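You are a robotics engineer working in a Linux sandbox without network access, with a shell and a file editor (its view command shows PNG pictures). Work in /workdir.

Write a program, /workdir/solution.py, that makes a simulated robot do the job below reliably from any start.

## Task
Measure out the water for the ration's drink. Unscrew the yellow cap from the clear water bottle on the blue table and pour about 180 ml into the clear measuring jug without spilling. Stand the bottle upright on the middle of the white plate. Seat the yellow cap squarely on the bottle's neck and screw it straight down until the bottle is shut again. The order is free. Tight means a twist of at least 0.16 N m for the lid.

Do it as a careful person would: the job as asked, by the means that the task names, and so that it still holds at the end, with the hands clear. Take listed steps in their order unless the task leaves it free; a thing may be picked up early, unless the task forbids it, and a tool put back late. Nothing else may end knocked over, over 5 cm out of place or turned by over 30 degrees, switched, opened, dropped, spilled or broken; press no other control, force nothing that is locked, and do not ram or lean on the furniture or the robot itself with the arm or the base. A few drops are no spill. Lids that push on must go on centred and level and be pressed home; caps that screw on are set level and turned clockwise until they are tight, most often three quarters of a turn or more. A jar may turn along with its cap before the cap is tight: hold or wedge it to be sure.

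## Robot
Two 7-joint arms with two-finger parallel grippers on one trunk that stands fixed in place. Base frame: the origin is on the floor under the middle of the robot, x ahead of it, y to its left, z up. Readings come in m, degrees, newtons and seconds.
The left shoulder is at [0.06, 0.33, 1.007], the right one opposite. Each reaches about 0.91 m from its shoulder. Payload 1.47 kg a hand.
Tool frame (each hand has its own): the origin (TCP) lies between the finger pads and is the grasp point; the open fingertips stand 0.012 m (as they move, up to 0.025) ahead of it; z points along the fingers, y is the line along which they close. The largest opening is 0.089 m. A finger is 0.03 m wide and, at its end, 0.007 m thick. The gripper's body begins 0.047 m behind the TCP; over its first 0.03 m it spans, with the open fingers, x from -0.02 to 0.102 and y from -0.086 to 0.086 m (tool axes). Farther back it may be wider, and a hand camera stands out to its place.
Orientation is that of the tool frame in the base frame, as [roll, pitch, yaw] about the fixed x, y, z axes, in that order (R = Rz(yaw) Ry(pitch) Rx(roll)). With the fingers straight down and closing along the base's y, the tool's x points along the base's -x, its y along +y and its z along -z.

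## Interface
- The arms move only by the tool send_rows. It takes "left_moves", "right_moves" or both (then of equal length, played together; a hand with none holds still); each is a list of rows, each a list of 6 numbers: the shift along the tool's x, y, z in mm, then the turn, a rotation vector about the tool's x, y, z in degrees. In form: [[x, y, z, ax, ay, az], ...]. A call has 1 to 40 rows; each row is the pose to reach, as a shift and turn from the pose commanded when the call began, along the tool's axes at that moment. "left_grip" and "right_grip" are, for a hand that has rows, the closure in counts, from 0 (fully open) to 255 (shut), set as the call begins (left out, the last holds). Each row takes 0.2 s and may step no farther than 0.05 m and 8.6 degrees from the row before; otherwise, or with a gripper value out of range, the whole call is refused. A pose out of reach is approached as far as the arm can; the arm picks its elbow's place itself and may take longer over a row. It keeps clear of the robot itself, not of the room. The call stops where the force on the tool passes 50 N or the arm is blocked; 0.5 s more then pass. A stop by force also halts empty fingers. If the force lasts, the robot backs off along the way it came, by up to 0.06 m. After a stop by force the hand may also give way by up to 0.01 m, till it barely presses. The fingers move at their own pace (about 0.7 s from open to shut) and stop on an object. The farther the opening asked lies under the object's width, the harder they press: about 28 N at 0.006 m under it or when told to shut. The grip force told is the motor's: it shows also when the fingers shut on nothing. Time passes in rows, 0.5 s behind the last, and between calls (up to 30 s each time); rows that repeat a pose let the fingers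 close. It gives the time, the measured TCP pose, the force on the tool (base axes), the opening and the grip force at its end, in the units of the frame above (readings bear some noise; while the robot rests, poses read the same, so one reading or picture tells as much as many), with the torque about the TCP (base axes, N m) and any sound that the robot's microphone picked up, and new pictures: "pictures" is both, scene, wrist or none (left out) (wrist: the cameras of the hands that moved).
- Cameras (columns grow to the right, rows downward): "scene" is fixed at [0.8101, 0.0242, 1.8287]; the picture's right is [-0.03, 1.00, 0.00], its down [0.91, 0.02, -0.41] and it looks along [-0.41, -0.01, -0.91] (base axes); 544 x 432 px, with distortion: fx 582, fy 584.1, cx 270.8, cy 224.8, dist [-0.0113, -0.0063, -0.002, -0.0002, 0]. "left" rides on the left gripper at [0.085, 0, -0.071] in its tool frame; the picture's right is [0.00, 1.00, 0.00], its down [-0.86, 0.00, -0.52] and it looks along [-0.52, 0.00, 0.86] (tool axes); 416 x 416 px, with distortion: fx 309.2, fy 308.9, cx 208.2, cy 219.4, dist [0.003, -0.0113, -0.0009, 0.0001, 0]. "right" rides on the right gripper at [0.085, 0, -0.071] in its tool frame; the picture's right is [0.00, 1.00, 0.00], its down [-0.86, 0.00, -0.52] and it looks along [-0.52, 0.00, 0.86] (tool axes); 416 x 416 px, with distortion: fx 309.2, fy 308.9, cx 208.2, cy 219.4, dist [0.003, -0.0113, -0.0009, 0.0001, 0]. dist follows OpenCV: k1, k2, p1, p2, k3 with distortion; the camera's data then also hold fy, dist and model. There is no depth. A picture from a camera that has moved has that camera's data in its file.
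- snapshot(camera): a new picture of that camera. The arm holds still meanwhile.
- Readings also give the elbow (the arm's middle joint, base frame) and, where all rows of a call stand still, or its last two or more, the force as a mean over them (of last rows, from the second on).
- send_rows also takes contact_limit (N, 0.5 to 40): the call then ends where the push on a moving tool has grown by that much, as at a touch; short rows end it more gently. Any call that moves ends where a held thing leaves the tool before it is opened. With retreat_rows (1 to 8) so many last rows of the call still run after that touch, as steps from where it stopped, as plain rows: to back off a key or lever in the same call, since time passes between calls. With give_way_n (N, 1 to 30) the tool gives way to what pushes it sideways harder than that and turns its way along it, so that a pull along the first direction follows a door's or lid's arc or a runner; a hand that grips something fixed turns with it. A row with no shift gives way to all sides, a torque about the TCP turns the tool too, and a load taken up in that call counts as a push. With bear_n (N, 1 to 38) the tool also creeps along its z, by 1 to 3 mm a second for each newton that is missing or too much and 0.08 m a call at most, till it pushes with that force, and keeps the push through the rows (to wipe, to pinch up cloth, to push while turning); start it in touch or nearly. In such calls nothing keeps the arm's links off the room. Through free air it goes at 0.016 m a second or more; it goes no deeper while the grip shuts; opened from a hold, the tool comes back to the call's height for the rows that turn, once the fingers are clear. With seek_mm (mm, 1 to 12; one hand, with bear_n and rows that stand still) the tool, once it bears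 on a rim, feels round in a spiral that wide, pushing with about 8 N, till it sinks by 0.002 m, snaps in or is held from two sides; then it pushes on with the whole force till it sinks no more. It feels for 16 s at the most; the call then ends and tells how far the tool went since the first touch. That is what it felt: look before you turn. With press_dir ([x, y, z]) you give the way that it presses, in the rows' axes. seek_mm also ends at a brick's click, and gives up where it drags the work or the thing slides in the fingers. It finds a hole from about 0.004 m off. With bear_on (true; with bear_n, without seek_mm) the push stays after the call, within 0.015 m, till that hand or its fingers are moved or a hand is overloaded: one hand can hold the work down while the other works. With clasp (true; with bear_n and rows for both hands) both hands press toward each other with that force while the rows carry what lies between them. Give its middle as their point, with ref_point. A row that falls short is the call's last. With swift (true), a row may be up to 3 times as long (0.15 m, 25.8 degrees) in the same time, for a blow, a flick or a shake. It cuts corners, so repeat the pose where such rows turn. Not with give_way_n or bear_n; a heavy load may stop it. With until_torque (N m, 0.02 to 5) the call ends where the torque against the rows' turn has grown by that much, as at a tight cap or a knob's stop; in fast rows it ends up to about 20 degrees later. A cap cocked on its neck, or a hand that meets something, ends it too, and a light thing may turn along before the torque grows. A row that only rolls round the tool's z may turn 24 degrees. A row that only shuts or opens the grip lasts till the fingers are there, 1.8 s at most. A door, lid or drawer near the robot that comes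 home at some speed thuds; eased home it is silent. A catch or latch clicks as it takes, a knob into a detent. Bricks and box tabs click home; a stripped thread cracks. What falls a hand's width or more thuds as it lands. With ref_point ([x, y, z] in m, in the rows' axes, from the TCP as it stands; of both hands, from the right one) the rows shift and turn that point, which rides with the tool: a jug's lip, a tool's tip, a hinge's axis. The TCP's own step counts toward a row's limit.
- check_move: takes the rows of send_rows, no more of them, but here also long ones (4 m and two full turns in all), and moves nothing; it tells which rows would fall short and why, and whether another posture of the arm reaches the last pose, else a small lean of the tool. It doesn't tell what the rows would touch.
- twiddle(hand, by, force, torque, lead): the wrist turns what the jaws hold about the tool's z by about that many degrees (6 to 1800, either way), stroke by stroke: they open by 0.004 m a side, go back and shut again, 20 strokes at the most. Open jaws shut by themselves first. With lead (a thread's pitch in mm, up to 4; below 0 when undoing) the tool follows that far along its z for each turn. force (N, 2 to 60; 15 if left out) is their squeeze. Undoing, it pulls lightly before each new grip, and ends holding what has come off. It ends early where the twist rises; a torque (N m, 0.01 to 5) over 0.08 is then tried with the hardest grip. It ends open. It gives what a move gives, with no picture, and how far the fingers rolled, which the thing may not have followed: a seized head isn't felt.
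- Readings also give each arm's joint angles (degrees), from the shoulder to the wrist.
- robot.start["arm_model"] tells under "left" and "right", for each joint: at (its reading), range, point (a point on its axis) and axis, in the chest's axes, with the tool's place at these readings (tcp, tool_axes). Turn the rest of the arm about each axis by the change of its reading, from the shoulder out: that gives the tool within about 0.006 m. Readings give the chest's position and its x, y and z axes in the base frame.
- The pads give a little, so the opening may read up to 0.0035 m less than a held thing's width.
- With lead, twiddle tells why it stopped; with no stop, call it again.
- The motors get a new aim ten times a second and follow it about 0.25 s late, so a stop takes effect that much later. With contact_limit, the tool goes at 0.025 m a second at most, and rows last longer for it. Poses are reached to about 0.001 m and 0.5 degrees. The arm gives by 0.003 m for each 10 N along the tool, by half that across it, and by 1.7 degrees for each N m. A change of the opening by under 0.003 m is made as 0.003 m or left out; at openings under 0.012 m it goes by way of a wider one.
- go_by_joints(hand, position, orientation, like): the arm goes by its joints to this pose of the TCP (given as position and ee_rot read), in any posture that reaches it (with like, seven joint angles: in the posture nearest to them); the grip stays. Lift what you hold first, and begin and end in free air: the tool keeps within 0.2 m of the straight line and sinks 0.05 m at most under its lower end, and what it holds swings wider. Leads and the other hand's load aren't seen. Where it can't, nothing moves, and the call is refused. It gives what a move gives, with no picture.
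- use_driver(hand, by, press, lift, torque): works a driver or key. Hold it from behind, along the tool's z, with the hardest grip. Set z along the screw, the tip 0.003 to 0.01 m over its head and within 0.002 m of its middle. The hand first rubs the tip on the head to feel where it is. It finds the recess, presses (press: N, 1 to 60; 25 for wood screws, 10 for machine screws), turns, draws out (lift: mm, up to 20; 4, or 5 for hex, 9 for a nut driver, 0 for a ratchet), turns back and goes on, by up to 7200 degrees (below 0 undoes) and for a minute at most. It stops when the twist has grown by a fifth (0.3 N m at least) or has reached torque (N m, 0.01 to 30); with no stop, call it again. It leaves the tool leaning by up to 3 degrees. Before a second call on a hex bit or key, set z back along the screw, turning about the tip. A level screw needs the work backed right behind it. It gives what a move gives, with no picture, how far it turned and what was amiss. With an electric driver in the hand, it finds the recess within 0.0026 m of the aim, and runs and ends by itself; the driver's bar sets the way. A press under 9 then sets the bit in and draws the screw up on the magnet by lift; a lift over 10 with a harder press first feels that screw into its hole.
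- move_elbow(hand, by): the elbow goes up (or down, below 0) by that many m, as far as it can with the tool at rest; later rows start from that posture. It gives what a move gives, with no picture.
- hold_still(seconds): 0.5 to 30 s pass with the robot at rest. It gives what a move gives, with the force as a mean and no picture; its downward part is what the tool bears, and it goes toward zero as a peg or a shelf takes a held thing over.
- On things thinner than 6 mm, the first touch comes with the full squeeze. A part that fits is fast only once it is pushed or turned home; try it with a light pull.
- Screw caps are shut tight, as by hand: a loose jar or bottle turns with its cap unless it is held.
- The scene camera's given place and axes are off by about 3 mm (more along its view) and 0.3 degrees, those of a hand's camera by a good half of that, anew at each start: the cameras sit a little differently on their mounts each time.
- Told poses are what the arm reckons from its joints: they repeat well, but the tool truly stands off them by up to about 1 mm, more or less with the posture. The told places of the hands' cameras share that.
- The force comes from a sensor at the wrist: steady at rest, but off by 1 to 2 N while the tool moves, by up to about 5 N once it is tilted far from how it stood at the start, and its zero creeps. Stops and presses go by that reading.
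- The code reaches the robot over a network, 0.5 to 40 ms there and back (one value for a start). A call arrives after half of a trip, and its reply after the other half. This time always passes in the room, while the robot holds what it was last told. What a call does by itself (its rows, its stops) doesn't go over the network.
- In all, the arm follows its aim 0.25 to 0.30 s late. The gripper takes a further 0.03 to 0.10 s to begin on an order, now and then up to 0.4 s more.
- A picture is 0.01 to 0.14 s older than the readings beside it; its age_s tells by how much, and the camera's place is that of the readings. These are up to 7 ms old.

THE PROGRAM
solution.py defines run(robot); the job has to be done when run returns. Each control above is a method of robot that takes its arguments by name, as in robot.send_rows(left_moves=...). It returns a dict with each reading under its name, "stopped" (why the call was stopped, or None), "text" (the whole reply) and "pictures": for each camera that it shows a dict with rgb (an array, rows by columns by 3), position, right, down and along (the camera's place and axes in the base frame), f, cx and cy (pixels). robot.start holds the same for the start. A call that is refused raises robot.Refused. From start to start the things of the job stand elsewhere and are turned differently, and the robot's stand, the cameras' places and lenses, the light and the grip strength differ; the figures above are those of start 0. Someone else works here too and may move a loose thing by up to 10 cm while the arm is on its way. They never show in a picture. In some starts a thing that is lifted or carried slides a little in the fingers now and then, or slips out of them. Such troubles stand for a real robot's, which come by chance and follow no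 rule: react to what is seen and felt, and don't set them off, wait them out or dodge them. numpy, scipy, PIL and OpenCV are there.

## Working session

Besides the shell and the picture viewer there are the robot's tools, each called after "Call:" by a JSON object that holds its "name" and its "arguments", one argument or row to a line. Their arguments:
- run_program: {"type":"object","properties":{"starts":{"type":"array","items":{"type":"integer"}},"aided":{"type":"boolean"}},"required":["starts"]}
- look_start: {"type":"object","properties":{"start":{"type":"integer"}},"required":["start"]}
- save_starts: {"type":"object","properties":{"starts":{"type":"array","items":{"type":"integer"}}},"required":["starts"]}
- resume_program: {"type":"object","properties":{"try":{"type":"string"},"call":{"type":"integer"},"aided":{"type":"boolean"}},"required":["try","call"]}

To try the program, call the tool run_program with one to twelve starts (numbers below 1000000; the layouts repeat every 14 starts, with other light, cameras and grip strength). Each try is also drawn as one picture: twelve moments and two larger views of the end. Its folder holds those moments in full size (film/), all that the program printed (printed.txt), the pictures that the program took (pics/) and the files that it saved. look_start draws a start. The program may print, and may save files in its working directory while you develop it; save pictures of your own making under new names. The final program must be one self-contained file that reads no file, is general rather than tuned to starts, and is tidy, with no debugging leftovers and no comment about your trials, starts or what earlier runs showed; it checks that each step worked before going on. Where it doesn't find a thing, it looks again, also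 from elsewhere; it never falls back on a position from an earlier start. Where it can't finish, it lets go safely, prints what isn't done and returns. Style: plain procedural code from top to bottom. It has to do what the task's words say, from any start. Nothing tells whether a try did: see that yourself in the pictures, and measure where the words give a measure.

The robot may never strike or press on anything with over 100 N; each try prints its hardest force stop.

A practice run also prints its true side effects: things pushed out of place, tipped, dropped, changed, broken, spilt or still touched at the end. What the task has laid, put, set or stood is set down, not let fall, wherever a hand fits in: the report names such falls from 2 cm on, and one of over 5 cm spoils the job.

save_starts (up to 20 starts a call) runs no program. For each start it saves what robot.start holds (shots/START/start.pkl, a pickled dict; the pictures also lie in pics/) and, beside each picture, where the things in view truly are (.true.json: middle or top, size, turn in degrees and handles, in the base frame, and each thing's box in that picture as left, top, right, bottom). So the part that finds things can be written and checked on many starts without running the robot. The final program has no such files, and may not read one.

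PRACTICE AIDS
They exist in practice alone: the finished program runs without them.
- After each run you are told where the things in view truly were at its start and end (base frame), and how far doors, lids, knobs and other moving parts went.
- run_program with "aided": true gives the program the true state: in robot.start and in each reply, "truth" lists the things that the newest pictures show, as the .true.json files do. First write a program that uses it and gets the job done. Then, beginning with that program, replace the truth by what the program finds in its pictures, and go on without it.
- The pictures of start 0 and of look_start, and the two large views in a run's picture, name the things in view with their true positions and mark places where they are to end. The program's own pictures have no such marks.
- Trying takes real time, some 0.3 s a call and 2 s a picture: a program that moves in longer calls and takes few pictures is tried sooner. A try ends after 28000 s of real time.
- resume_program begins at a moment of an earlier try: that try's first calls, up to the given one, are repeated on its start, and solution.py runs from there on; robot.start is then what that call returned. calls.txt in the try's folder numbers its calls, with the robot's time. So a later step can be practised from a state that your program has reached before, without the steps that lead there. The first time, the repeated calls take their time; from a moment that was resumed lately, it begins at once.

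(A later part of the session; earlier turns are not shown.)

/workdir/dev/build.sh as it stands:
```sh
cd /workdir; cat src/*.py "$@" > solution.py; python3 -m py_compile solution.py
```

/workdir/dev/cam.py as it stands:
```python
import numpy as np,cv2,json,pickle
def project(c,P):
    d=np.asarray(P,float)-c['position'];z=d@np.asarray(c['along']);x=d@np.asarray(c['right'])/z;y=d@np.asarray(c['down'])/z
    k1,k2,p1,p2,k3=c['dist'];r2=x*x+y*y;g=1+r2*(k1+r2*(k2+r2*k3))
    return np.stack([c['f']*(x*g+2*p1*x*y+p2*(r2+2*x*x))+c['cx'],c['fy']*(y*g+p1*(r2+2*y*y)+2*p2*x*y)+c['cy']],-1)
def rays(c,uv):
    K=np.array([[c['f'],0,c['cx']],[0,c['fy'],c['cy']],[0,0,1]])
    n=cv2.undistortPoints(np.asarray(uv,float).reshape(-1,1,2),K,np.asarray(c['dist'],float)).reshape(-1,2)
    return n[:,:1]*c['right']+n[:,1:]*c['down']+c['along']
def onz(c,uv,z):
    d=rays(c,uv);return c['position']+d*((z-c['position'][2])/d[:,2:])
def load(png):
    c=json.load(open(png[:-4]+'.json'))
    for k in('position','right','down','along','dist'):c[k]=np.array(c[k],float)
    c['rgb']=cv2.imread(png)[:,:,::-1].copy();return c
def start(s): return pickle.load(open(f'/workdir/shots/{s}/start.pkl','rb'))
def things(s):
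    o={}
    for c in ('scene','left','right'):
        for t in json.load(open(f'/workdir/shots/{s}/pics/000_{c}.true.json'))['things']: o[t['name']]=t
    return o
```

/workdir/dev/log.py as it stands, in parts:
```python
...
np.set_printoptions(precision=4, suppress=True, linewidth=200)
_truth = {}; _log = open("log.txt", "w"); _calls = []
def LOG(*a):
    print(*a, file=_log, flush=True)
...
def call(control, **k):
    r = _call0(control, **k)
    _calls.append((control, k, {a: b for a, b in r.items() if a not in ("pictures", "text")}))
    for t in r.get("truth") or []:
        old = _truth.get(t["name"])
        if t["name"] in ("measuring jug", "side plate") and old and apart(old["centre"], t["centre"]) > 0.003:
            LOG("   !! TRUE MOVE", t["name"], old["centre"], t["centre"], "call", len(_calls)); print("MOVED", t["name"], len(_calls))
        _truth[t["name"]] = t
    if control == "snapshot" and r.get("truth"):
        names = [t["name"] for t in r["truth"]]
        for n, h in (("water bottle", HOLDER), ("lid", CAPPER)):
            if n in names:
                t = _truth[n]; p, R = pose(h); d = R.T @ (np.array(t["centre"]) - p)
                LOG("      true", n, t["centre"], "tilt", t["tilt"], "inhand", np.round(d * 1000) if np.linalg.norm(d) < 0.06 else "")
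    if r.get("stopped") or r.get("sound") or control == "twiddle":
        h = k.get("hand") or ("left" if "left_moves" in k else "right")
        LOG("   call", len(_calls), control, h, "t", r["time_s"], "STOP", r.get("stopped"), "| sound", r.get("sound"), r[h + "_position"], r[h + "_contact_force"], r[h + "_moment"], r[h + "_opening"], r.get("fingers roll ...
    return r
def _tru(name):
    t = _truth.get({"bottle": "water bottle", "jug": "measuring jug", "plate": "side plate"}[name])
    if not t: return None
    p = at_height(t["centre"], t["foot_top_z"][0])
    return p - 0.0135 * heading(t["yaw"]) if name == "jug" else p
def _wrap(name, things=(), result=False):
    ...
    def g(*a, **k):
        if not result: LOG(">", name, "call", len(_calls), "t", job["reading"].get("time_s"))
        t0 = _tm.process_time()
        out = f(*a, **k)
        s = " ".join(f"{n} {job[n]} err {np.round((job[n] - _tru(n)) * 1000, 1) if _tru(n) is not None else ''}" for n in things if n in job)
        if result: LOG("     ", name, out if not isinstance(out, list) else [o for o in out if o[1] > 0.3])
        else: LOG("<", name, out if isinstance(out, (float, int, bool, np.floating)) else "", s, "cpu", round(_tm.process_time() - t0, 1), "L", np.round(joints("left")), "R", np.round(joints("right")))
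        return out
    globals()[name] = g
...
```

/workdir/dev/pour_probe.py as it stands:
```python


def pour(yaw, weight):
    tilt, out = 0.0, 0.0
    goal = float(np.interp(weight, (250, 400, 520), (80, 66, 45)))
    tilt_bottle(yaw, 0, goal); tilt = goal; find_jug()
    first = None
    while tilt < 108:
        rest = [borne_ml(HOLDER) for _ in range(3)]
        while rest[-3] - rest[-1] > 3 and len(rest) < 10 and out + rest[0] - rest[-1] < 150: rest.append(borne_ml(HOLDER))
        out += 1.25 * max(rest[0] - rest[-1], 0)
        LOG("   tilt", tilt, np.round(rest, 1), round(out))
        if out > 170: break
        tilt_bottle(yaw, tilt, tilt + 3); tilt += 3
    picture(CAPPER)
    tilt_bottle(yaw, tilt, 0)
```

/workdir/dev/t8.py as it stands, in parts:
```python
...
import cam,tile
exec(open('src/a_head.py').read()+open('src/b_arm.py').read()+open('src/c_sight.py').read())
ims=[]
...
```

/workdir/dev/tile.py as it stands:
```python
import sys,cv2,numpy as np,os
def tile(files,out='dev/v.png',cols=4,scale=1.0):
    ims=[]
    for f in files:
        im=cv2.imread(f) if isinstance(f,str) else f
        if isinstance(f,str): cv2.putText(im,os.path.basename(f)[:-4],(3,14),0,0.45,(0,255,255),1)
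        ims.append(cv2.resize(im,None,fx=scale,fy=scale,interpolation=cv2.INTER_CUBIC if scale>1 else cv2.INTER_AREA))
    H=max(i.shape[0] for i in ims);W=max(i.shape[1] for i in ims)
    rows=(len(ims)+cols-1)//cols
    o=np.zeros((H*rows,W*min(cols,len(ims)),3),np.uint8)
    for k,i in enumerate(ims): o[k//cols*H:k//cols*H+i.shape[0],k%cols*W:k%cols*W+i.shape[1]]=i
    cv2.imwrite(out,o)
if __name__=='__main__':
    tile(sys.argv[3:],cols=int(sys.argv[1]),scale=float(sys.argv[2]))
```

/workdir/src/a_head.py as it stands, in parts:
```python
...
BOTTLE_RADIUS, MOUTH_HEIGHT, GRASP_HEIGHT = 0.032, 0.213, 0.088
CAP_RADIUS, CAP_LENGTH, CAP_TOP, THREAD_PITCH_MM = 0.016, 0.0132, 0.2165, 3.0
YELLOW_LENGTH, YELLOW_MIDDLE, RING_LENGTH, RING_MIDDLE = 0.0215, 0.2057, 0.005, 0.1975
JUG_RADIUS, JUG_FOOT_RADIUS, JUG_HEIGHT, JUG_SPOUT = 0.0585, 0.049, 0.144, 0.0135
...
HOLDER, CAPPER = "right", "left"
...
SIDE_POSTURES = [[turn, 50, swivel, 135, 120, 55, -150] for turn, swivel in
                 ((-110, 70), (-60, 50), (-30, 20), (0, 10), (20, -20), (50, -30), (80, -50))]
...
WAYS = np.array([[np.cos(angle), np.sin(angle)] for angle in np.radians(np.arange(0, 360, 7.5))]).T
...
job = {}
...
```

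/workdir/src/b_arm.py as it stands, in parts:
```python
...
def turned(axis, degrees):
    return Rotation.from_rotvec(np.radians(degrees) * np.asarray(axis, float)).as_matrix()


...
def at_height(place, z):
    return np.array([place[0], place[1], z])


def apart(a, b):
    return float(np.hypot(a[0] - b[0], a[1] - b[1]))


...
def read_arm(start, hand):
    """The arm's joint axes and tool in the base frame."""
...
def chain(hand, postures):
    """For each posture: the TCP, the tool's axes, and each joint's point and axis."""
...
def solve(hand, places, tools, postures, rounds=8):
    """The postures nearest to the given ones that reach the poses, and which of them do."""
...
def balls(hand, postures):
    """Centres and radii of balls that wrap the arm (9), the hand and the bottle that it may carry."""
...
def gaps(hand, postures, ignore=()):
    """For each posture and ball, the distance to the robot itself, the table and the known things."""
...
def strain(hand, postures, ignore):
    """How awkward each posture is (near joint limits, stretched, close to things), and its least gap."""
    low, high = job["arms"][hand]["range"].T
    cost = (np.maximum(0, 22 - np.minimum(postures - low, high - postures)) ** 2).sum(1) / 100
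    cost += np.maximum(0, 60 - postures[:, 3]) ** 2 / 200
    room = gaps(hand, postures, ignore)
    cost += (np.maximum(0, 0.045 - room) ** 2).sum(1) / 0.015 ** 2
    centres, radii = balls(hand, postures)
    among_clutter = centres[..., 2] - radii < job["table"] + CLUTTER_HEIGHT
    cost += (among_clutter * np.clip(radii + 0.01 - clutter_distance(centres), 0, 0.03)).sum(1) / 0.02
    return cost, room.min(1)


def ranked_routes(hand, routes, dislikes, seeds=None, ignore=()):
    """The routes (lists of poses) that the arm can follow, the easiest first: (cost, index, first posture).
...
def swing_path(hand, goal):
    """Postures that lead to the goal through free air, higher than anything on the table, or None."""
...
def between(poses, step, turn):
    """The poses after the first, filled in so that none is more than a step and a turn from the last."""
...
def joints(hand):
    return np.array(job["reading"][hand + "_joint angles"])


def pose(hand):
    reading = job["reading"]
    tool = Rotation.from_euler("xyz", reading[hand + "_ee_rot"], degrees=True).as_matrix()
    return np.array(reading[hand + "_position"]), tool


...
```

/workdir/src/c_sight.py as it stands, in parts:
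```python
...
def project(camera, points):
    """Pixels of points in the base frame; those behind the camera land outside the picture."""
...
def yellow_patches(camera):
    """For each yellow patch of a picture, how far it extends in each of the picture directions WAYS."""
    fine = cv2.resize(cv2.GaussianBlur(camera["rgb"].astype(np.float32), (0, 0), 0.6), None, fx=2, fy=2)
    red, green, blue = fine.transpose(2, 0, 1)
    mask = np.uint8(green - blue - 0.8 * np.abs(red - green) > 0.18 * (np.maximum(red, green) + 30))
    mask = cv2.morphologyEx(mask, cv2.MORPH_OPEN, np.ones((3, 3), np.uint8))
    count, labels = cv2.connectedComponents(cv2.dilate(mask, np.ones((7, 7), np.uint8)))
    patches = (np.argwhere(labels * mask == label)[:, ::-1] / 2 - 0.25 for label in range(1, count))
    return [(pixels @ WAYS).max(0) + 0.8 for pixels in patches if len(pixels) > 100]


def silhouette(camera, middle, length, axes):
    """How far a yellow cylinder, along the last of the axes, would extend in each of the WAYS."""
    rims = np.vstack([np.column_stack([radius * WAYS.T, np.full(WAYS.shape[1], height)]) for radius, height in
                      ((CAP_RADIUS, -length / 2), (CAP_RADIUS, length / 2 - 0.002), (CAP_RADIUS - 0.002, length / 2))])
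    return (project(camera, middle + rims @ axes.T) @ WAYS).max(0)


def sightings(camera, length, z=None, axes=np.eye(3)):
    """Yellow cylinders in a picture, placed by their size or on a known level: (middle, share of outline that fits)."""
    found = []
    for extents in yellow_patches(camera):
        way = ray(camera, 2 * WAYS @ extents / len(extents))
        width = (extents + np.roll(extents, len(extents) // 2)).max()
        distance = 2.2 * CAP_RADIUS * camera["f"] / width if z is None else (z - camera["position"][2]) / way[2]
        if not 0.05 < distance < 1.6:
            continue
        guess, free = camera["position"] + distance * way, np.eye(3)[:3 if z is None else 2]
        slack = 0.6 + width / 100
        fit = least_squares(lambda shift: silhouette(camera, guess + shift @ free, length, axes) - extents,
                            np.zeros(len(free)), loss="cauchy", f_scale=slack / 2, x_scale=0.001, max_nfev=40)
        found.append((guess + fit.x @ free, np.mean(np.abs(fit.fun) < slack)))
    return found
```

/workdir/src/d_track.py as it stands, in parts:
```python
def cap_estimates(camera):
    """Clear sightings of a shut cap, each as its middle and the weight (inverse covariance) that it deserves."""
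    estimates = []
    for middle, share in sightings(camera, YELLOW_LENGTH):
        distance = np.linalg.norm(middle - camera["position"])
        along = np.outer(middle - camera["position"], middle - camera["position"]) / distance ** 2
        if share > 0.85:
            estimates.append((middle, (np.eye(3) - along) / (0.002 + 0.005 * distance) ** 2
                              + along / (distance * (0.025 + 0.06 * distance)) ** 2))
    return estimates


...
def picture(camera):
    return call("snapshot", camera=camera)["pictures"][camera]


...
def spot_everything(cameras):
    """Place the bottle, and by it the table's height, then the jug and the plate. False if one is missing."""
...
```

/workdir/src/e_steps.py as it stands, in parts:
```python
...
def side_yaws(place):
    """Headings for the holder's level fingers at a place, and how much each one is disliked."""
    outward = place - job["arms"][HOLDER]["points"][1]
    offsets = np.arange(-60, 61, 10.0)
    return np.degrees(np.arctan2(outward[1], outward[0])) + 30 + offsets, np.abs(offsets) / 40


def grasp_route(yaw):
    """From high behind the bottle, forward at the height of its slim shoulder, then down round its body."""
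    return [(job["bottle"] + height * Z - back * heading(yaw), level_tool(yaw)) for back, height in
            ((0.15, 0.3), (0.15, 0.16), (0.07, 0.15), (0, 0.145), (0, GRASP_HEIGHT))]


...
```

View /workdir/runs/009_start0/film.png

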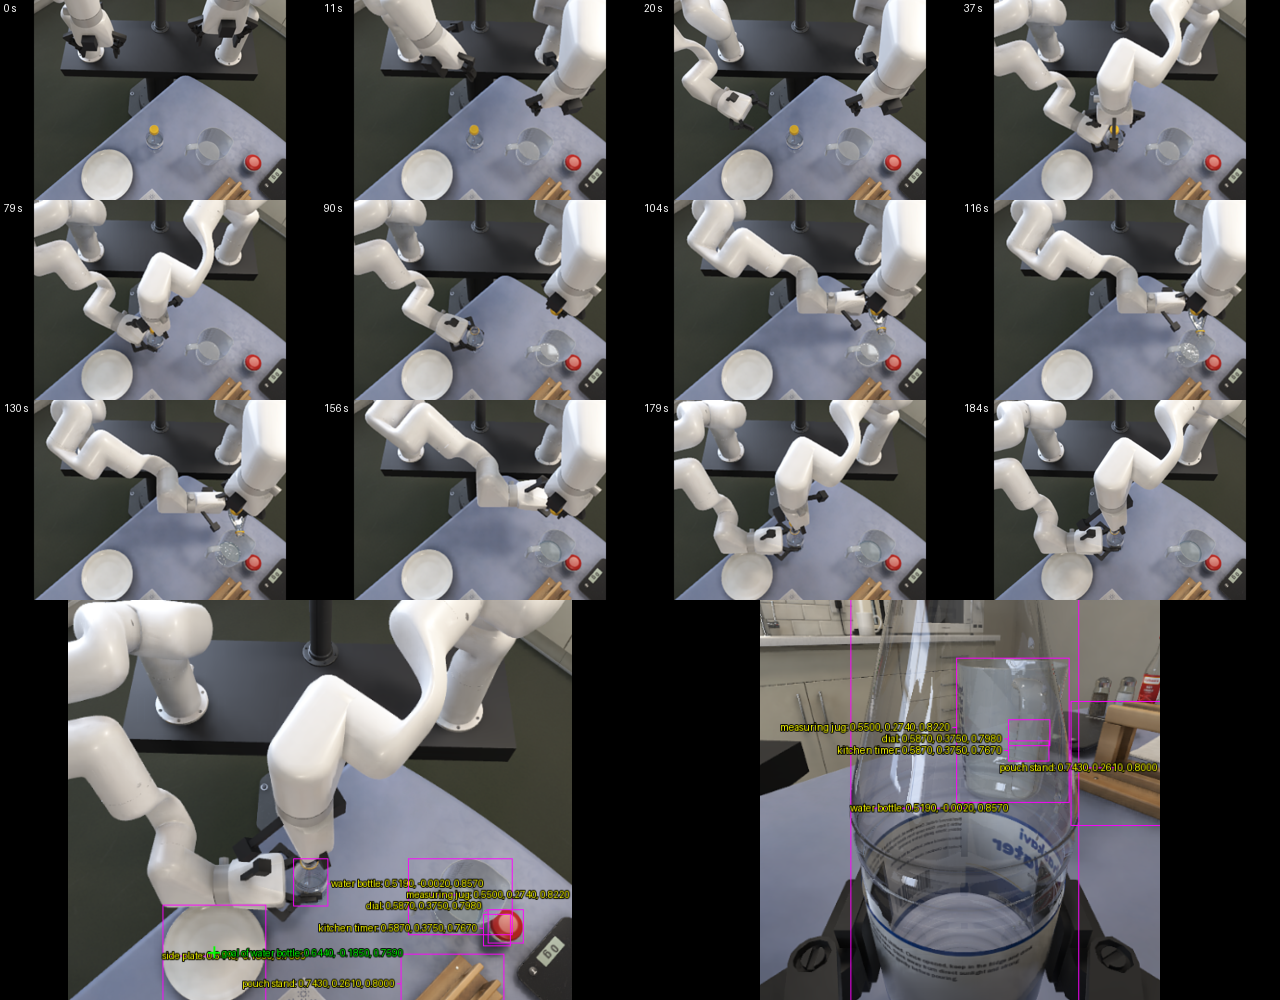

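```bash
cd /workdir; python3 dev/tile.py 4 1 runs/009_start0/pics/{017_right,021_right,026_right,028_right,062_left,067_left,140_left,142_left}.png
cat > dev/ikcheck.py <<'E'
import sys,time,glob,pickle;sys.path.insert(0,'dev')
import cam
exec(''.join(open(f).read() for f in sorted(glob.glob('src/[a-d]_*.py'))))
np.set_printoptions(precision=1,suppress=True,linewidth=200)
run=sys.argv[1];s=int(run.split('start')[1])
st=cam.start(s);job.update(arms={h:read_arm(st,h) for h in('left','right')},reading=dict(st))
for n,(c,k,r) in enumerate(pickle.load(open(f'runs/{run}/calls.pkl','rb'))):
    if c=='send_rows' and 'right_moves' in k:
        p,R=pose('right');out=[]
        poses=[(p+R@np.array(w[:3])/1000,R@turned(w[3:],1)) for w in k['right_moves']]
        for step in (0.005,0.04):
            q=joints('right')[None]
            for a,b in between([(p,R)]+(poses if step<0.01 else poses[2::3]+poses[-1:]),step,step*250): q,ok=solve('right',a[None],b[None],q,5)
            out.append(q[0])
        if np.abs(joints('right')-r['right_joint angles']).max()>8: print(n+1,joints('right'),'->',np.array(r['right_joint angles']),'diff',out[0]-r['right_joint angles'],np.abs(out[1]-out[0]).max().round(1))
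    job['reading'].update(r)
E
python3 dev/ikcheck.py 009_start0
```

```text
17 [-120.5   35.9  124.3  154.1   96.3   46.8 -143.6] -> [ -72.6   25.8   67.5  151.8  100.4   62.9 -168.3] diff [-0.7  0.9  0.6 -0.1 -0.2 -0.8 -0.3] 2.4
22 [ -72.6   25.8   67.5  151.8  100.4   62.9 -168.3] -> [ -49.8   32.7   59.2  142.6  112.9   57.  -174.9] diff [ 1.2 -0.9 -1.3  0.2  0.6  1.1  1.9] 1.8
24 [ -49.8   32.7   59.2  142.6  112.9   57.  -174.9] -> [ -23.8   32.6   43.9  132.9  124.3   59.4 -175.3] diff [ 2.6 -1.5 -2.6  0.2  0.3  1.4  2.3] 6.7
26 [ -23.8   32.6   43.9  132.9  124.3   59.4 -175.3] -> [  -2.7   35.5   20.5  131.3  126.7   71.6 -175.3] diff [-0.   0.3  0.  -0.2 -0.4  0.   2.3] 9.1
53 [  -3.2   34.8   20.3  132.4  126.3   72.2 -175.4] -> [  21.3   30.9   34.1  105.2  120.3   46.2 -151.7] diff [ 0.2 -0.  -0.  -0.2  0.  -0.2  0.1] 2.6
55 [  21.3   30.9   34.1  105.2  120.3   46.2 -151.7] -> [ 14.   42.3  43.2 104.  117.9  43.5 -82.5] diff [ 0.4 -0.2 -0.4 -0.1  0.5  0.2 -0.1] 0.1
107 [ 10.7  42.8  48.1 104.  117.3  40.6 -62.5] -> [  21.2   31.    34.3  104.8  119.6   45.8 -150.8] diff [-0.9  0.3  1.2  0.1  0.4 -0.4 -1.2] 0.1
108 [  21.2   31.    34.3  104.8  119.6   45.8 -150.8] -> [  -7.    40.9   19.2  113.4   86.6   77.8 -152.7] diff [ 1.7 -0.3 -1.8 -0.3  0.5  1.   0.4] 0.3
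```

View /workdir/dev/v.png

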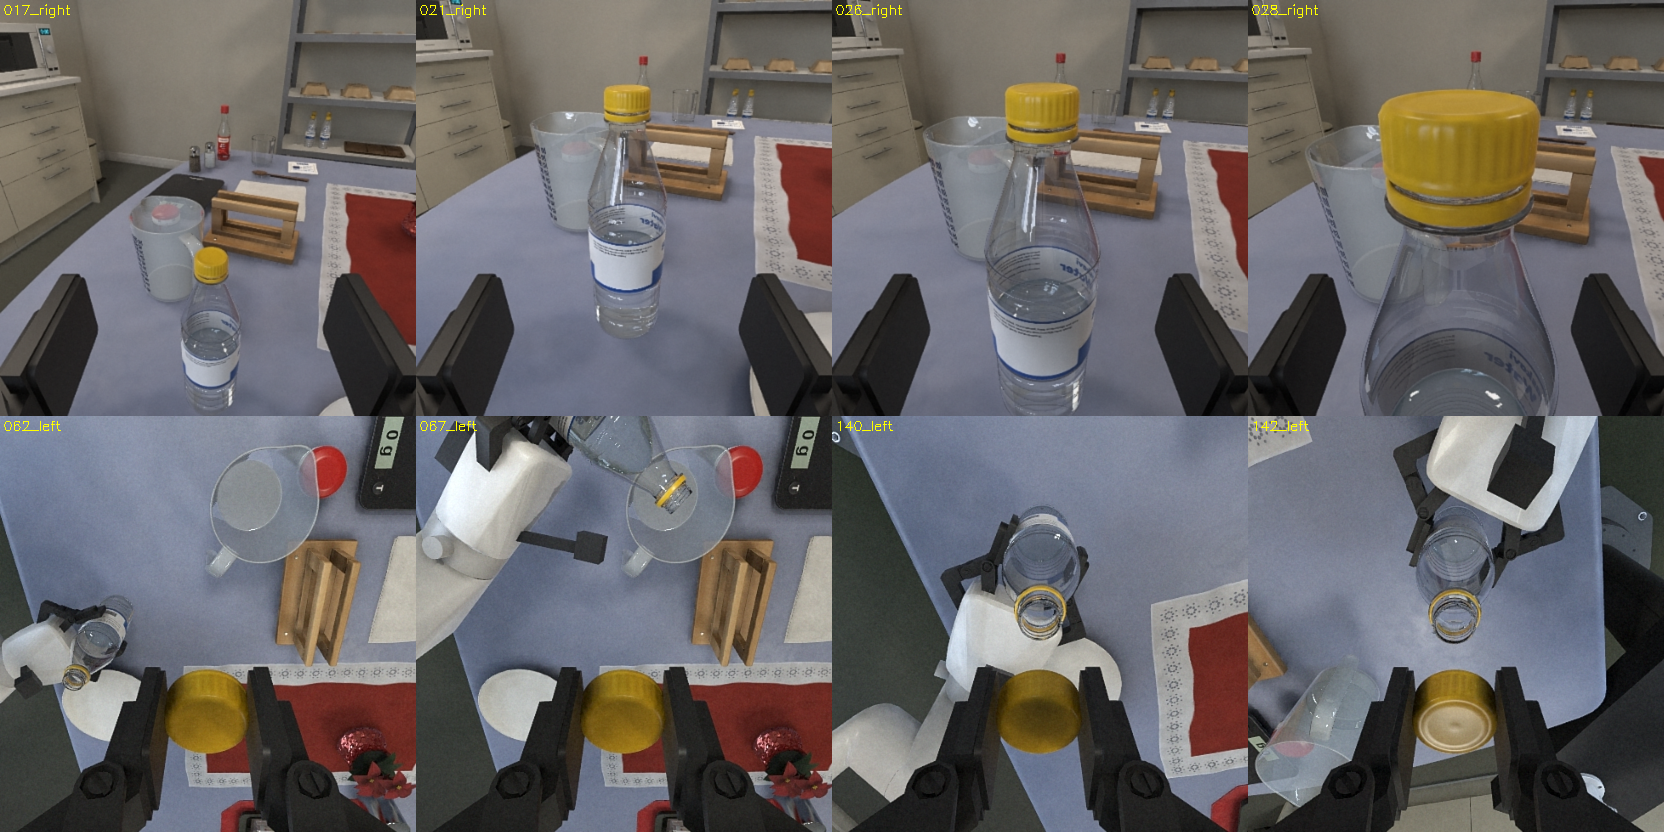

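```bash
cd /workdir; cat > dev/off.py <<'E'
import sys,time,glob,pickle;sys.path.insert(0,'dev')
import cam,tile
exec(''.join(open(f).read() for f in sorted(glob.glob('src/[a-y]_*.py'))))
np.set_printoptions(precision=3,suppress=True,linewidth=200)
def setq(h,q):
    p,R,_,_=chain(h,q);job['reading'][h+'_joint angles']=list(q);job['reading'][h+'_position']=list(p[0])
    with warnings.catch_warnings():
        warnings.simplefilter('ignore');job['reading'][h+'_ee_rot']=list(Rotation.from_matrix(R[0]).as_euler('xyz',degrees=True))
def begin(s):
    st=cam.start(s);job.clear();job.update(arms={h:read_arm(st,h) for h in('left','right')},reading=dict(st),carrying=False,posts={});return st
E
cat > dev/t10.py <<'E'
exec(open('dev/off.py').read())
st=begin(0);spot_everything(list(st['pictures'].values()));setq('left',np.array([20,8,-6,70,2,104,-151.]))
yaws,d=side_yaws(job['bottle'])
r=ranked_routes(HOLDER,[grasp_route(y) for y in yaws],d,SIDE_POSTURES,('bottle',))
for c,i,q in r[:14]:
    ce,ra=balls(HOLDER,q);print(round(c,2),round(yaws[i]),q.round(),swing_path(HOLDER,q) is not None,(ce[0,4:,2]-ra[4:]).min()-job['table'],gaps(HOLDER,q[None]).min())
ims=[]
for f in('140','142'):
    c=cam.load(f'runs/009_start0/pics/{f}_left.png');p=c['rgb'][160:240,168:248]
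    fine=cv2.resize(cv2.GaussianBlur(p.astype(np.float32),(0,0),0.6),None,fx=5,fy=5);R,G,B=fine.transpose(2,0,1)
    ims+=[np.uint8(fine[...,::-1]),np.uint8(np.clip(128+400*((G-B-0.8*abs(R-G))/(np.maximum(R,G)+30)-0.18),0,255))[...,None].repeat(3,2),np.uint8(np.clip(128+400*((G+R-2*B)/(G+R+60)-0.18),0,255))[...,None].repeat(3,2)]
    print(p[14:24,39])
tile.tile(ims,cols=3)
E
python3 dev/t10.py
```

```text
0.47 66 [-125.   33.  128.  154.   97.   50. -143.] True 0.25 0.08302988008205947
0.96 86 [  57.   16.  -72.  129.   94.  107. -135.] True 0.25 0.14593928268808198
1.21 96 [ -64.   33.   65.  116.   62.   79. -126.] True 0.25 0.14593928268808143
1.21 96 [ -71.   44.   76.  117.   52.   69. -120.] True 0.24999999999999978 0.1459392826880817
1.21 96 [  39.   28.  -57.  114.   94.  121. -133.] True 0.24999999999999978 0.14593928268808165
1.21 96 [  29.   23.  -45.  114.   89.  114. -133.] True 0.24999999999999956 0.14593928268808137
1.22 96 [ -38.   20.   32.  114.   74.   93. -131.] True 0.25 0.14593928268808193
1.22 96 [  13.   19.  -25.  114.   85.  108. -133.] True 0.25 0.1459392826880821
1.25 96 [ -16.   17.    8.  114.   79.   99. -132.] True 0.2500000000000002 0.14593928268808185
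1.25 86 [ -86.   35.   87.  131.   66.   64. -129.] True 0.2500000000000002 0.14593928268808246
1.46 106 [ -52.   44.   59.   99.   50.   84. -118.] True 0.25000000000000044 0.14593928268808223
1.46 106 [ -58.   53.   70.  100.   41.   78. -113.] True 0.25000000000000044 0.14593928268808234
1.46 106 [ -33.   33.   32.   98.   64.   97. -125.] True 0.24999999999999956 0.14593928268808196
1.46 106 [  28.   38.  -48.   96.   95.  129. -130.] True 0.25 0.14593928268808176
[[137 126  94]
 [129 129 133]
 [131 134 151]
 [124 128 139]
 [ 89  88  91]
 [132 120 116]
 [124 107  94]
 [124 106  82]
 [164 147 115]
 [ 74  66  46]]
[[137 115  56]
 [155 127  43]
 [195 166  82]
 [188 168 111]
 [124 119  98]
 [148 152 146]
 [165 167 164]
 [134 134 130]
 [ 88  84  84]
 [120 120 125]]
```

View /workdir/dev/v.png

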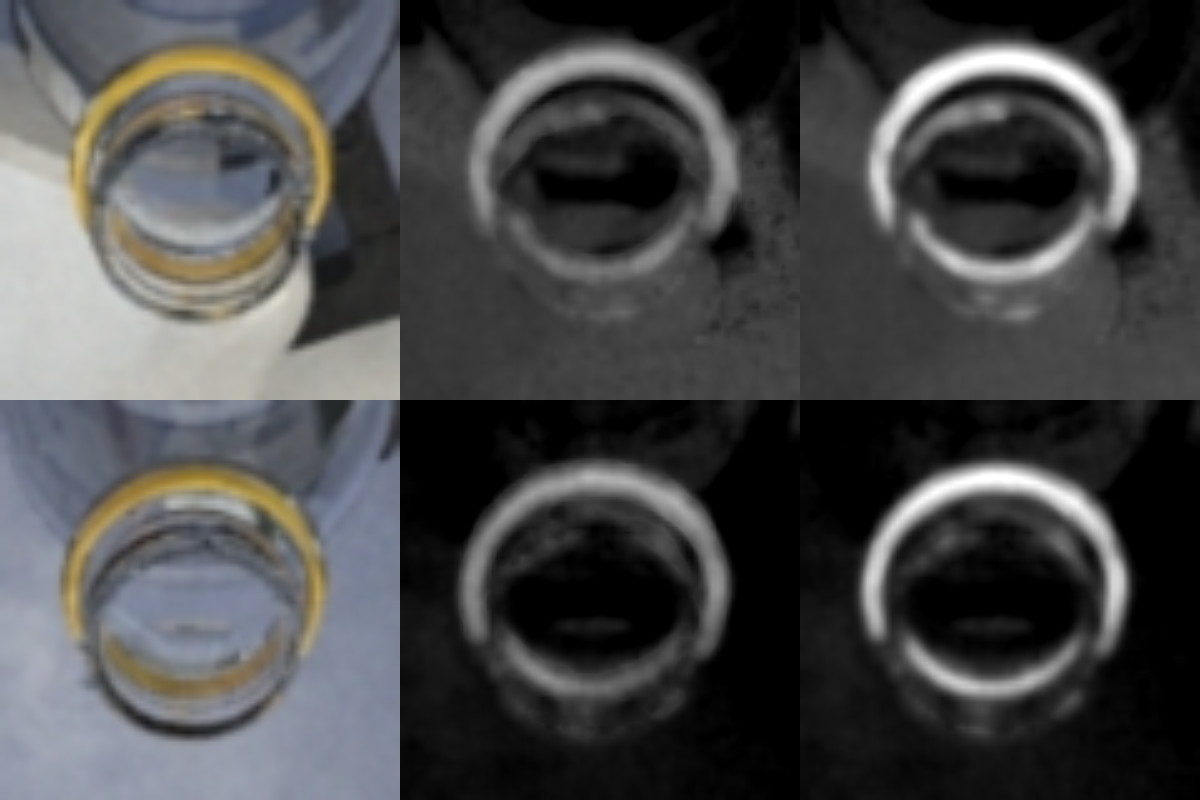

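```bash
cd /workdir; python3 - <<'E'
s=open('src/b_arm.py').read()
s=s.replace('''    cost += np.maximum(0, 60 - postures[:, 3]) ** 2 / 200
''','''    cost += np.maximum(0, 60 - postures[:, 3]) ** 2 / 200
    if hand == HOLDER:  # with the upper arm upright, the elbow's path cannot be foreseen
        cost += np.maximum(0, 20 - postures[:, 1]).clip(max=25) ** 2 / 150
''')
open('src/b_arm.py','w').write(s)
s=open('src/c_sight.py').read()
s=s.replace('''    mask = np.uint8(green - blue - 0.8 * np.abs(red - green) > 0.18 * (np.maximum(red, green) + 30))
''','''    mask = np.uint8((red + green - 2 * blue > 0.25 * (red + green + 60)) & (green - blue > 0.6 * (red - blue)))
''').replace('.max(0) + 0.8 for','.max(0) + 0.4 for')
a=s.index('        slack = 0.6');b=s.index('    return found')
s=s[:a]+'''        slack = 0.6 + width / 100

        def misfit(shift):
            missing = (silhouette(camera, guess + shift @ free, length, axes) - extents) / slack
            return np.where(missing > 0, np.arctan(2 * missing) / 2, missing)

        fit = least_squares(misfit, np.zeros(len(free)), loss="soft_l1", x_scale=0.001, max_nfev=40)
        found.append((guess + fit.x @ free, np.mean(np.abs(fit.fun) < 0.6)))
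'''+s[b:]
open('src/c_sight.py','w').write(s)
E
cat > dev/t11.py <<'E'
exec(open('dev/off.py').read())
np.set_printoptions(precision=1)
al=[];qs=[]
for s in range(20):
    st=cam.start(s);T=cam.things(s);P=at_height(T['water bottle']['centre'],0.75+YELLOW_MIDDLE);o=''
    for n in('scene','left','right'):
        c=st['pictures'][n];w=P-c['position'];d=np.linalg.norm(w);w/=d
        for p,q in sightings(c,YELLOW_LENGTH):
            e=p-P;ac=np.linalg.norm(e-w*(e@w))
            if ac<0.03 and q>0.85: al.append((n=='scene',e@w/d*100))
            elif q>0.7 or ac<0.03:o+=f' {n} q{q:.2f} ac{ac*1000:.0f} al{e@w/d*100:.0f}'
    if o:print(s,o)
al=np.array(al)
for k in(0,1):print(k,(al[:,0]==k).sum(),al[al[:,0]==k,1].mean(),al[al[:,0]==k,1].std())
ims=[]
def draw(c,L,z=None):
    for (p,q),e in zip(sightings(c,L,z),yellow_patches(c)):
        if q<0.4:continue
        u=project(c,p);r=(e+np.roll(e,24)).max()*0.6;k=200/r
        im=cv2.warpAffine(c['rgb'][...,::-1].copy(),np.array([[k,0,200-u[0]*k],[0,k,200-u[1]*k]]),(400,400),flags=cv2.INTER_CUBIC)
        for ee,col in((e,(255,0,0)),(silhouette(c,p,L,np.eye(3)),(0,0,255))):
            pts=[(np.linalg.solve(np.array([WAYS[:,j],WAYS[:,j-1]]),[ee[j],ee[j-1]])-u)*k+200 for j in range(48)]
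            cv2.polylines(im,[np.int32(np.round(pts))],True,col,1)
        ims.append(im);print('  ',(p-[0.520,-0.004,0.75+(YELLOW_MIDDLE if z is None else RING_MIDDLE)])*1000,round(q,2))
for f in('017_right','021_right','026_right','028_right','036_left','039_left'):draw(cam.load(f'runs/009_start0/pics/{f}.png'),YELLOW_LENGTH)
for f in('140_left','142_left'):draw(cam.load(f'runs/009_start0/pics/{f}.png'),RING_LENGTH,0.75+RING_MIDDLE)
tile.tile(ims,cols=4)
E
python3 dev/t11.py
```

```text
0  right q0.60 ac1 al3
5  left q0.58 ac3 al5
8  left q0.79 ac4 al2
11  left q0.62 ac3 al5
15  scene q0.73 ac507 al-42 left q0.71 ac2 al3
17  left q0.65 ac1 al10
18  left q0.77 ac1 al2
0 27 1.4844472324253128 1.3284867745266076
1 19 -1.5861982057596593 3.8972165771205747
   [748.9 719.9 -74.9] 0.58
   [758.1 652.8 -67.3] 0.6
   [-0.   1.3  0.3] 1.0
   [ 3.3  7.3 -2.6] 0.96
   [ 894.5  859.5 -171.4] 0.67
   [ 852.7  728.4 -152.7] 0.58
   [ 2.4  7.2 -2.1] 0.98
   [ 987.5  972.2 -192.7] 0.67
   [ 955.4  846.6 -175.7] 0.6
   [ 1.3  3.6 -2.2] 0.62
   [ 938.7  946.8 -183.8] 0.62
   [ 943.5  850.9 -174.8] 0.6
   [-0.4  0.  -1.8] 0.94
   [-2.4  1.6 -3.1] 0.96
   [-2.2  2.   0. ] 0.67
   [-1.4  2.4  0. ] 0.69
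```

View /workdir/dev/v.png

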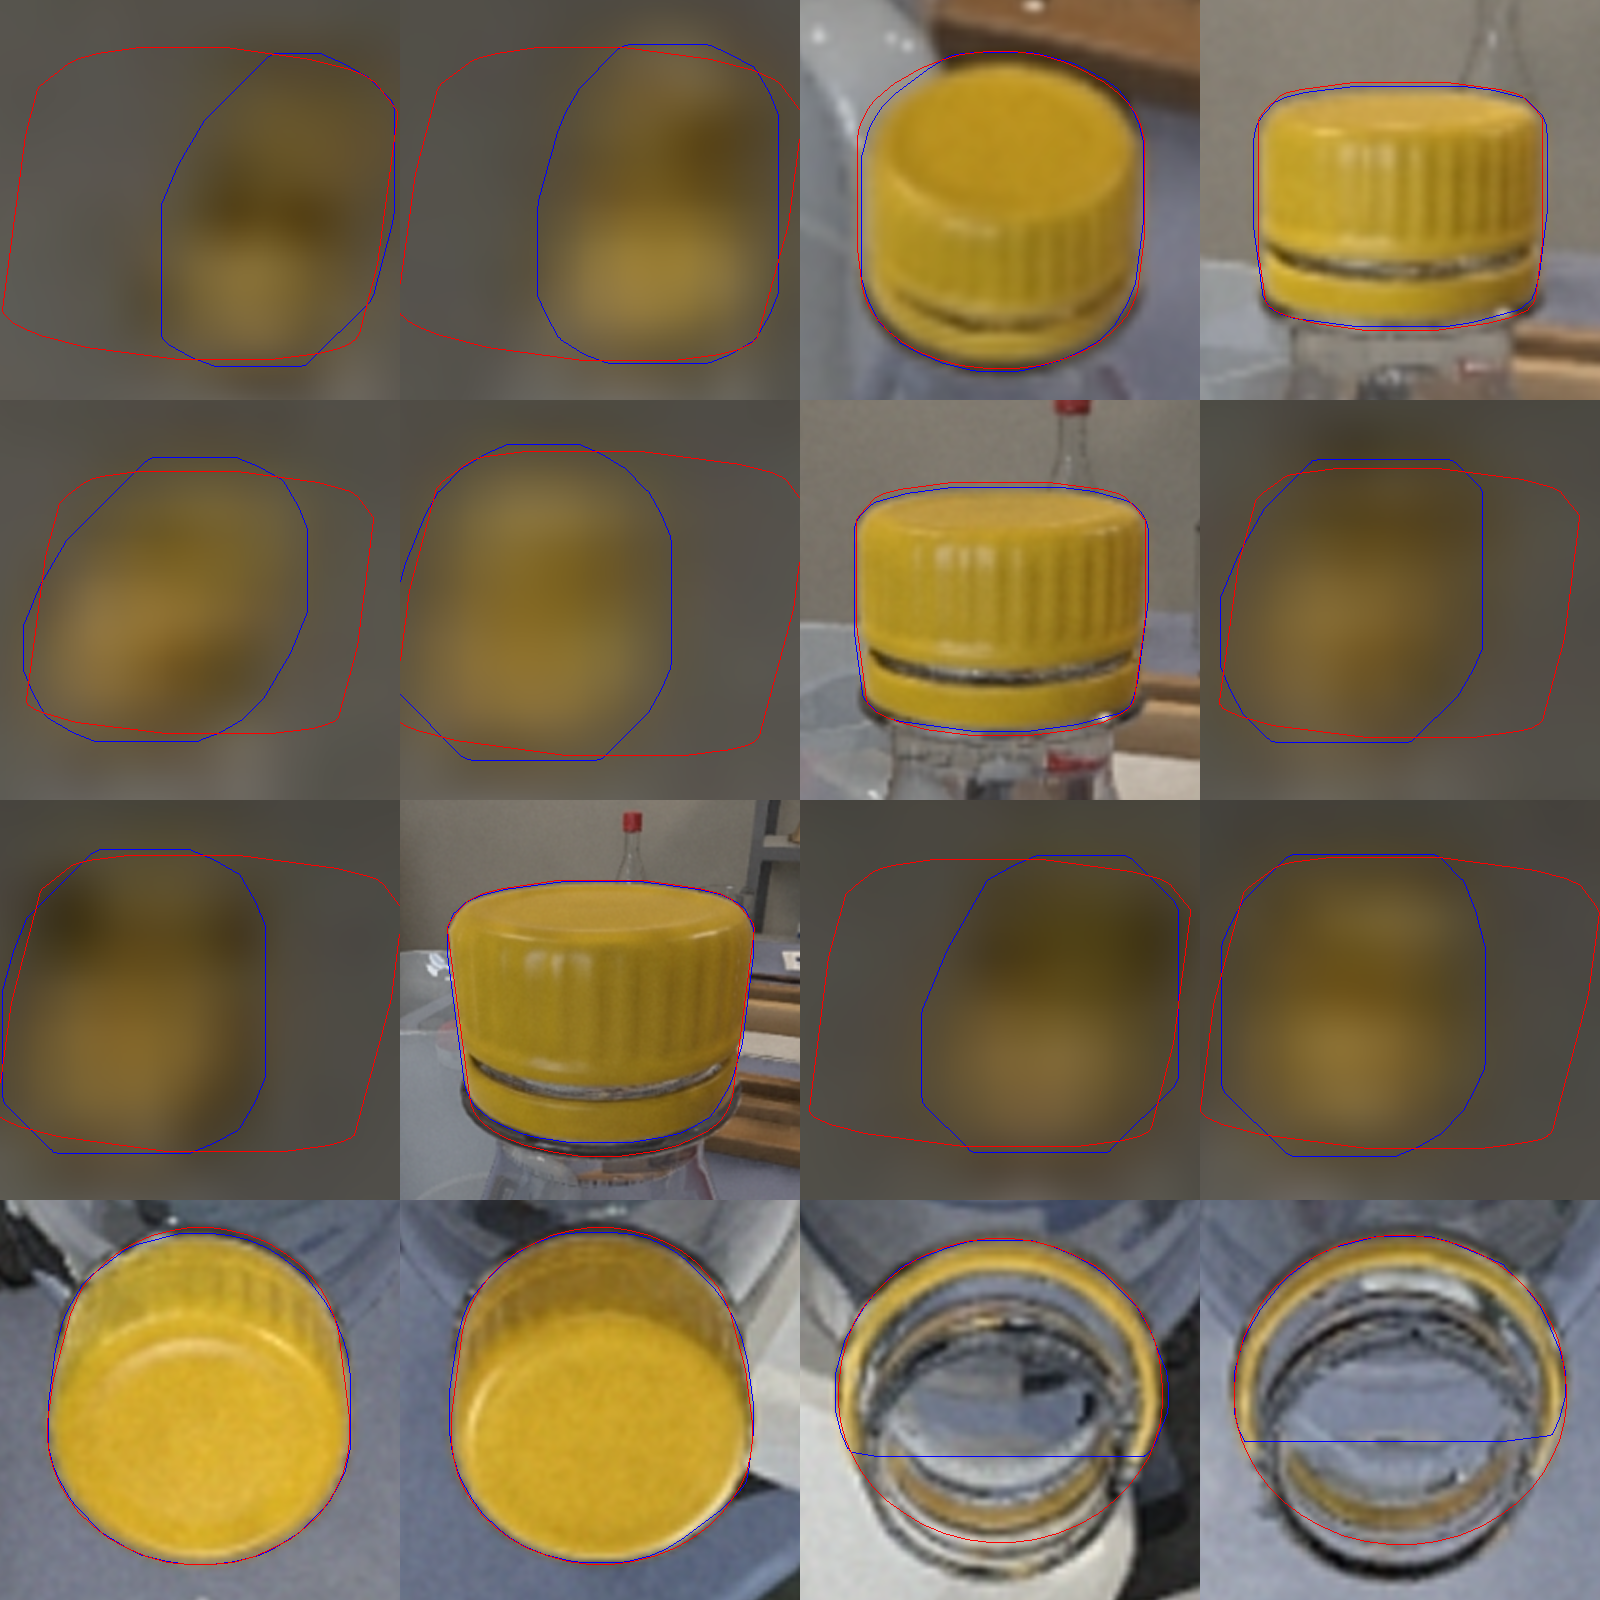

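```bash
cd /workdir; sed -i 's/= 0.0215, 0.2057, 0.005, 0.1975/= 0.0202, 0.2064, 0.0045, 0.1985/; s/THREAD_PITCH_MM = 0.016,/THREAD_PITCH_MM = 0.0157,/' src/a_head.py; sed -i 's/if share > 0.85:/if share > 0.8:/' src/d_track.py; sed -i 's/if q<0.4:continue/if q<0.4 or p[0]>0.8:continue/' dev/t11.py; python3 dev/t11.py | tail -12
python3 - <<'E'
s=open('/workdir/dev/log.py').read()
s=s.replace('''                LOG("      true", n, t["centre"], "tilt", t["tilt"], "inhand", np.round(d * 1000) if np.linalg.norm(d) < 0.06 else "")''','''                held = job["reading"][h + "_finger_force"] > 10 and np.linalg.norm(d) < 0.06
                state = np.array([*(d * 1000), t["tilt"] - np.degrees(np.arccos(np.clip(R[2, 0] if h == HOLDER else -R[2, 2], -1, 1)))]) if held else np.array([*np.array(t["centre"]) * 1000, t["tilt"]])
                if n not in _last or np.abs(state - _last[n]).max() > 2.5:
                    _last[n] = state; LOG("    ~ true", n, "inhand" if held else "at", np.round(state), "call", len(_calls))''')
s=s.replace('_truth = {};','_truth = {}; _last = {}; _scores = [];')
s=s.replace('"STOP", r.get("stopped"), "| sound", r.get("sound"),','"STOP", str(r.get("stopped")).replace("the force on the tool changed by as much as was asked; the commanded pose now lies on the row\'s line, as far along as the tool got", "touch"), r.get("sound") or "",')
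a=s.index('        if not result: LOG(">"');b=s.index('        return out')
s=s[:a]+'''        t0 = _tm.process_time(); n0 = len(_calls)
        out = f(*a, **k)
        if result:
            _scores.append(f"{out[0]:.2f}" if not isinstance(out, list) else "/".join(f"{o[1]:.2f}" for o in out if o[1] > 0.4 and apart(o[0], job.get("bottle", o[0])) < 0.15) or "-")
        elif things:
            LOG(name, n0, " ".join(f"{n} err {np.round((job[n] - _tru(n)) * 1000, 1) if _tru(n) is not None else job[n]}" for n in things if n in job), *_scores); _scores.clear()
        else:
            LOG(name, f"{n0}-{len(_calls)} t", job["reading"].get("time_s"), round(out, 4) if isinstance(out, (float, np.floating)) else out if isinstance(out, (bool, str)) else "", *(["L", np.round(joints("left")).astype(int), "R", np.round(joints("right")).astype(int)] if name in ("take_bottle", "carry", "unscrew") else []))
'''+s[b:]
open('/workdir/dev/log.py','w').write(s)
E
sh dev/build.sh dev/pour_probe.py dev/log.py
```

```text
17  left q0.60 ac1 al5
18  left q0.79 ac1 al-1
0 27 -1.5424149441944763 1.3386164217627115
1 19 -4.256647427818041 3.89271806405914
   [-3.4 -5.8  6. ] 0.92
   [ 0.1  0.3 -1.8] 1.0
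   [ 0.5  3.  -1.8] 1.0
   [ 0.9  3.  -1.9] 0.96
   [-2.2  0.1  1.3] 0.96
   [-0.2  1.7  0.4] 1.0
   [-2.6  2.6  0. ] 0.54
   [-0.9  1.6  0. ] 0.71
```

Call:
{"name": "run_program", "arguments": {
  "starts": [1,3,13],
  "aided": true
}}

```text
start 1: the program ran to its end; ended at 271 s after 156 calls; force stops 0; side effects: none; picture: runs/010_start1/film.png
truly, at the start (base frame, m): water bottle middle [0.359, -0.219, 0.856], turned -111.0 degrees; measuring jug middle [0.509, -0.004, 0.822], turned 15.0 degrees; side plate middle [0.33, -0.627, 0.76], turned 132.0 degrees; lid middle [0.359, -0.219, 0.96], turned -111.0 degrees
truly, at the end (base frame, m): water bottle middle [0.33, -0.61, 0.863], turned -171.0 degrees; measuring jug middle [0.509, -0.004, 0.822], turned 15.0 degrees; side plate middle [0.33, -0.627, 0.76], turned 132.0 degrees; lid middle [0.33, -0.61, 0.966], turned -15.0 degrees
truly, parts that move: dial turns from 0 (shut) to 355 (open) degrees: 0 at the start, 0 to 0 on the way, 0 at the end; kitchen scale tare button slides from 0 (shut) to 2 (open) mm: -0 at the start, -0 to -0 on the way, -0 at the end
weighed 268.09378185524974 49.949031600407764 poured 218.144750254842
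calls 156 time 271.4

start 3: the program ran to its end; ended at 275 s after 154 calls; force stops 0; side effects: none; picture: runs/010_start3/film.png
truly, at the start (base frame, m): water bottle middle [0.729, -0.121, 0.856], turned 125.0 degrees; measuring jug middle [0.431, 0.252, 0.822], turned -119.0 degrees; side plate middle [0.787, -0.319, 0.76], turned -21.0 degrees
truly, at the end (base frame, m): water bottle middle [0.787, -0.32, 0.863], turned 106.0 degrees; side plate middle [0.787, -0.319, 0.76], turned -21.0 degrees; lid middle [0.787, -0.32, 0.966], turned -28.0 degrees
truly, parts that move: dial turns from 0 (shut) to 355 (open) degrees: 0 at the start, 0 to 0 on the way, 0 at the end; kitchen scale tare button slides from 0 (shut) to 2 (open) mm: -0 at the start, -0 to -0 on the way, -0 at the end
weighed 319.06218144750255 96.83995922528034 poured 222.22222222222223
calls 154 time 274.9

start 13: the program ran to its end; ended at 261 s after 147 calls; force stops 0; side effects: none; picture: runs/010_start13/film.png
truly, at the start (base frame, m): water bottle middle [0.517, -0.12, 0.856], turned -94.0 degrees; measuring jug middle [0.618, 0.09, 0.822], turned 42.0 degrees; side plate middle [0.66, -0.233, 0.76], turned -136.0 degrees; lid middle [0.517, -0.12, 0.96], turned -94.0 degrees
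truly, at the end (base frame, m): water bottle middle [0.666, -0.234, 0.863], turned -136.0 degrees; measuring jug middle [0.618, 0.09, 0.822], turned 42.0 degrees; side plate middle [0.66, -0.233, 0.76], turned -136.0 degrees; lid middle [0.666, -0.234, 0.966], turned 23.0 degrees
truly, parts that move: dial turns from 0 (shut) to 355 (open) degrees: 0 at the start, 0 to 0 on the way, 0 at the end; kitchen scale tare button slides from 0 (shut) to 2 (open) mm: -0 at the start, -0 to -0 on the way, -0 at the end
weighed 251.7838939857288 58.10397553516819 poured 193.67991845056062
calls 147 time 260.7
```

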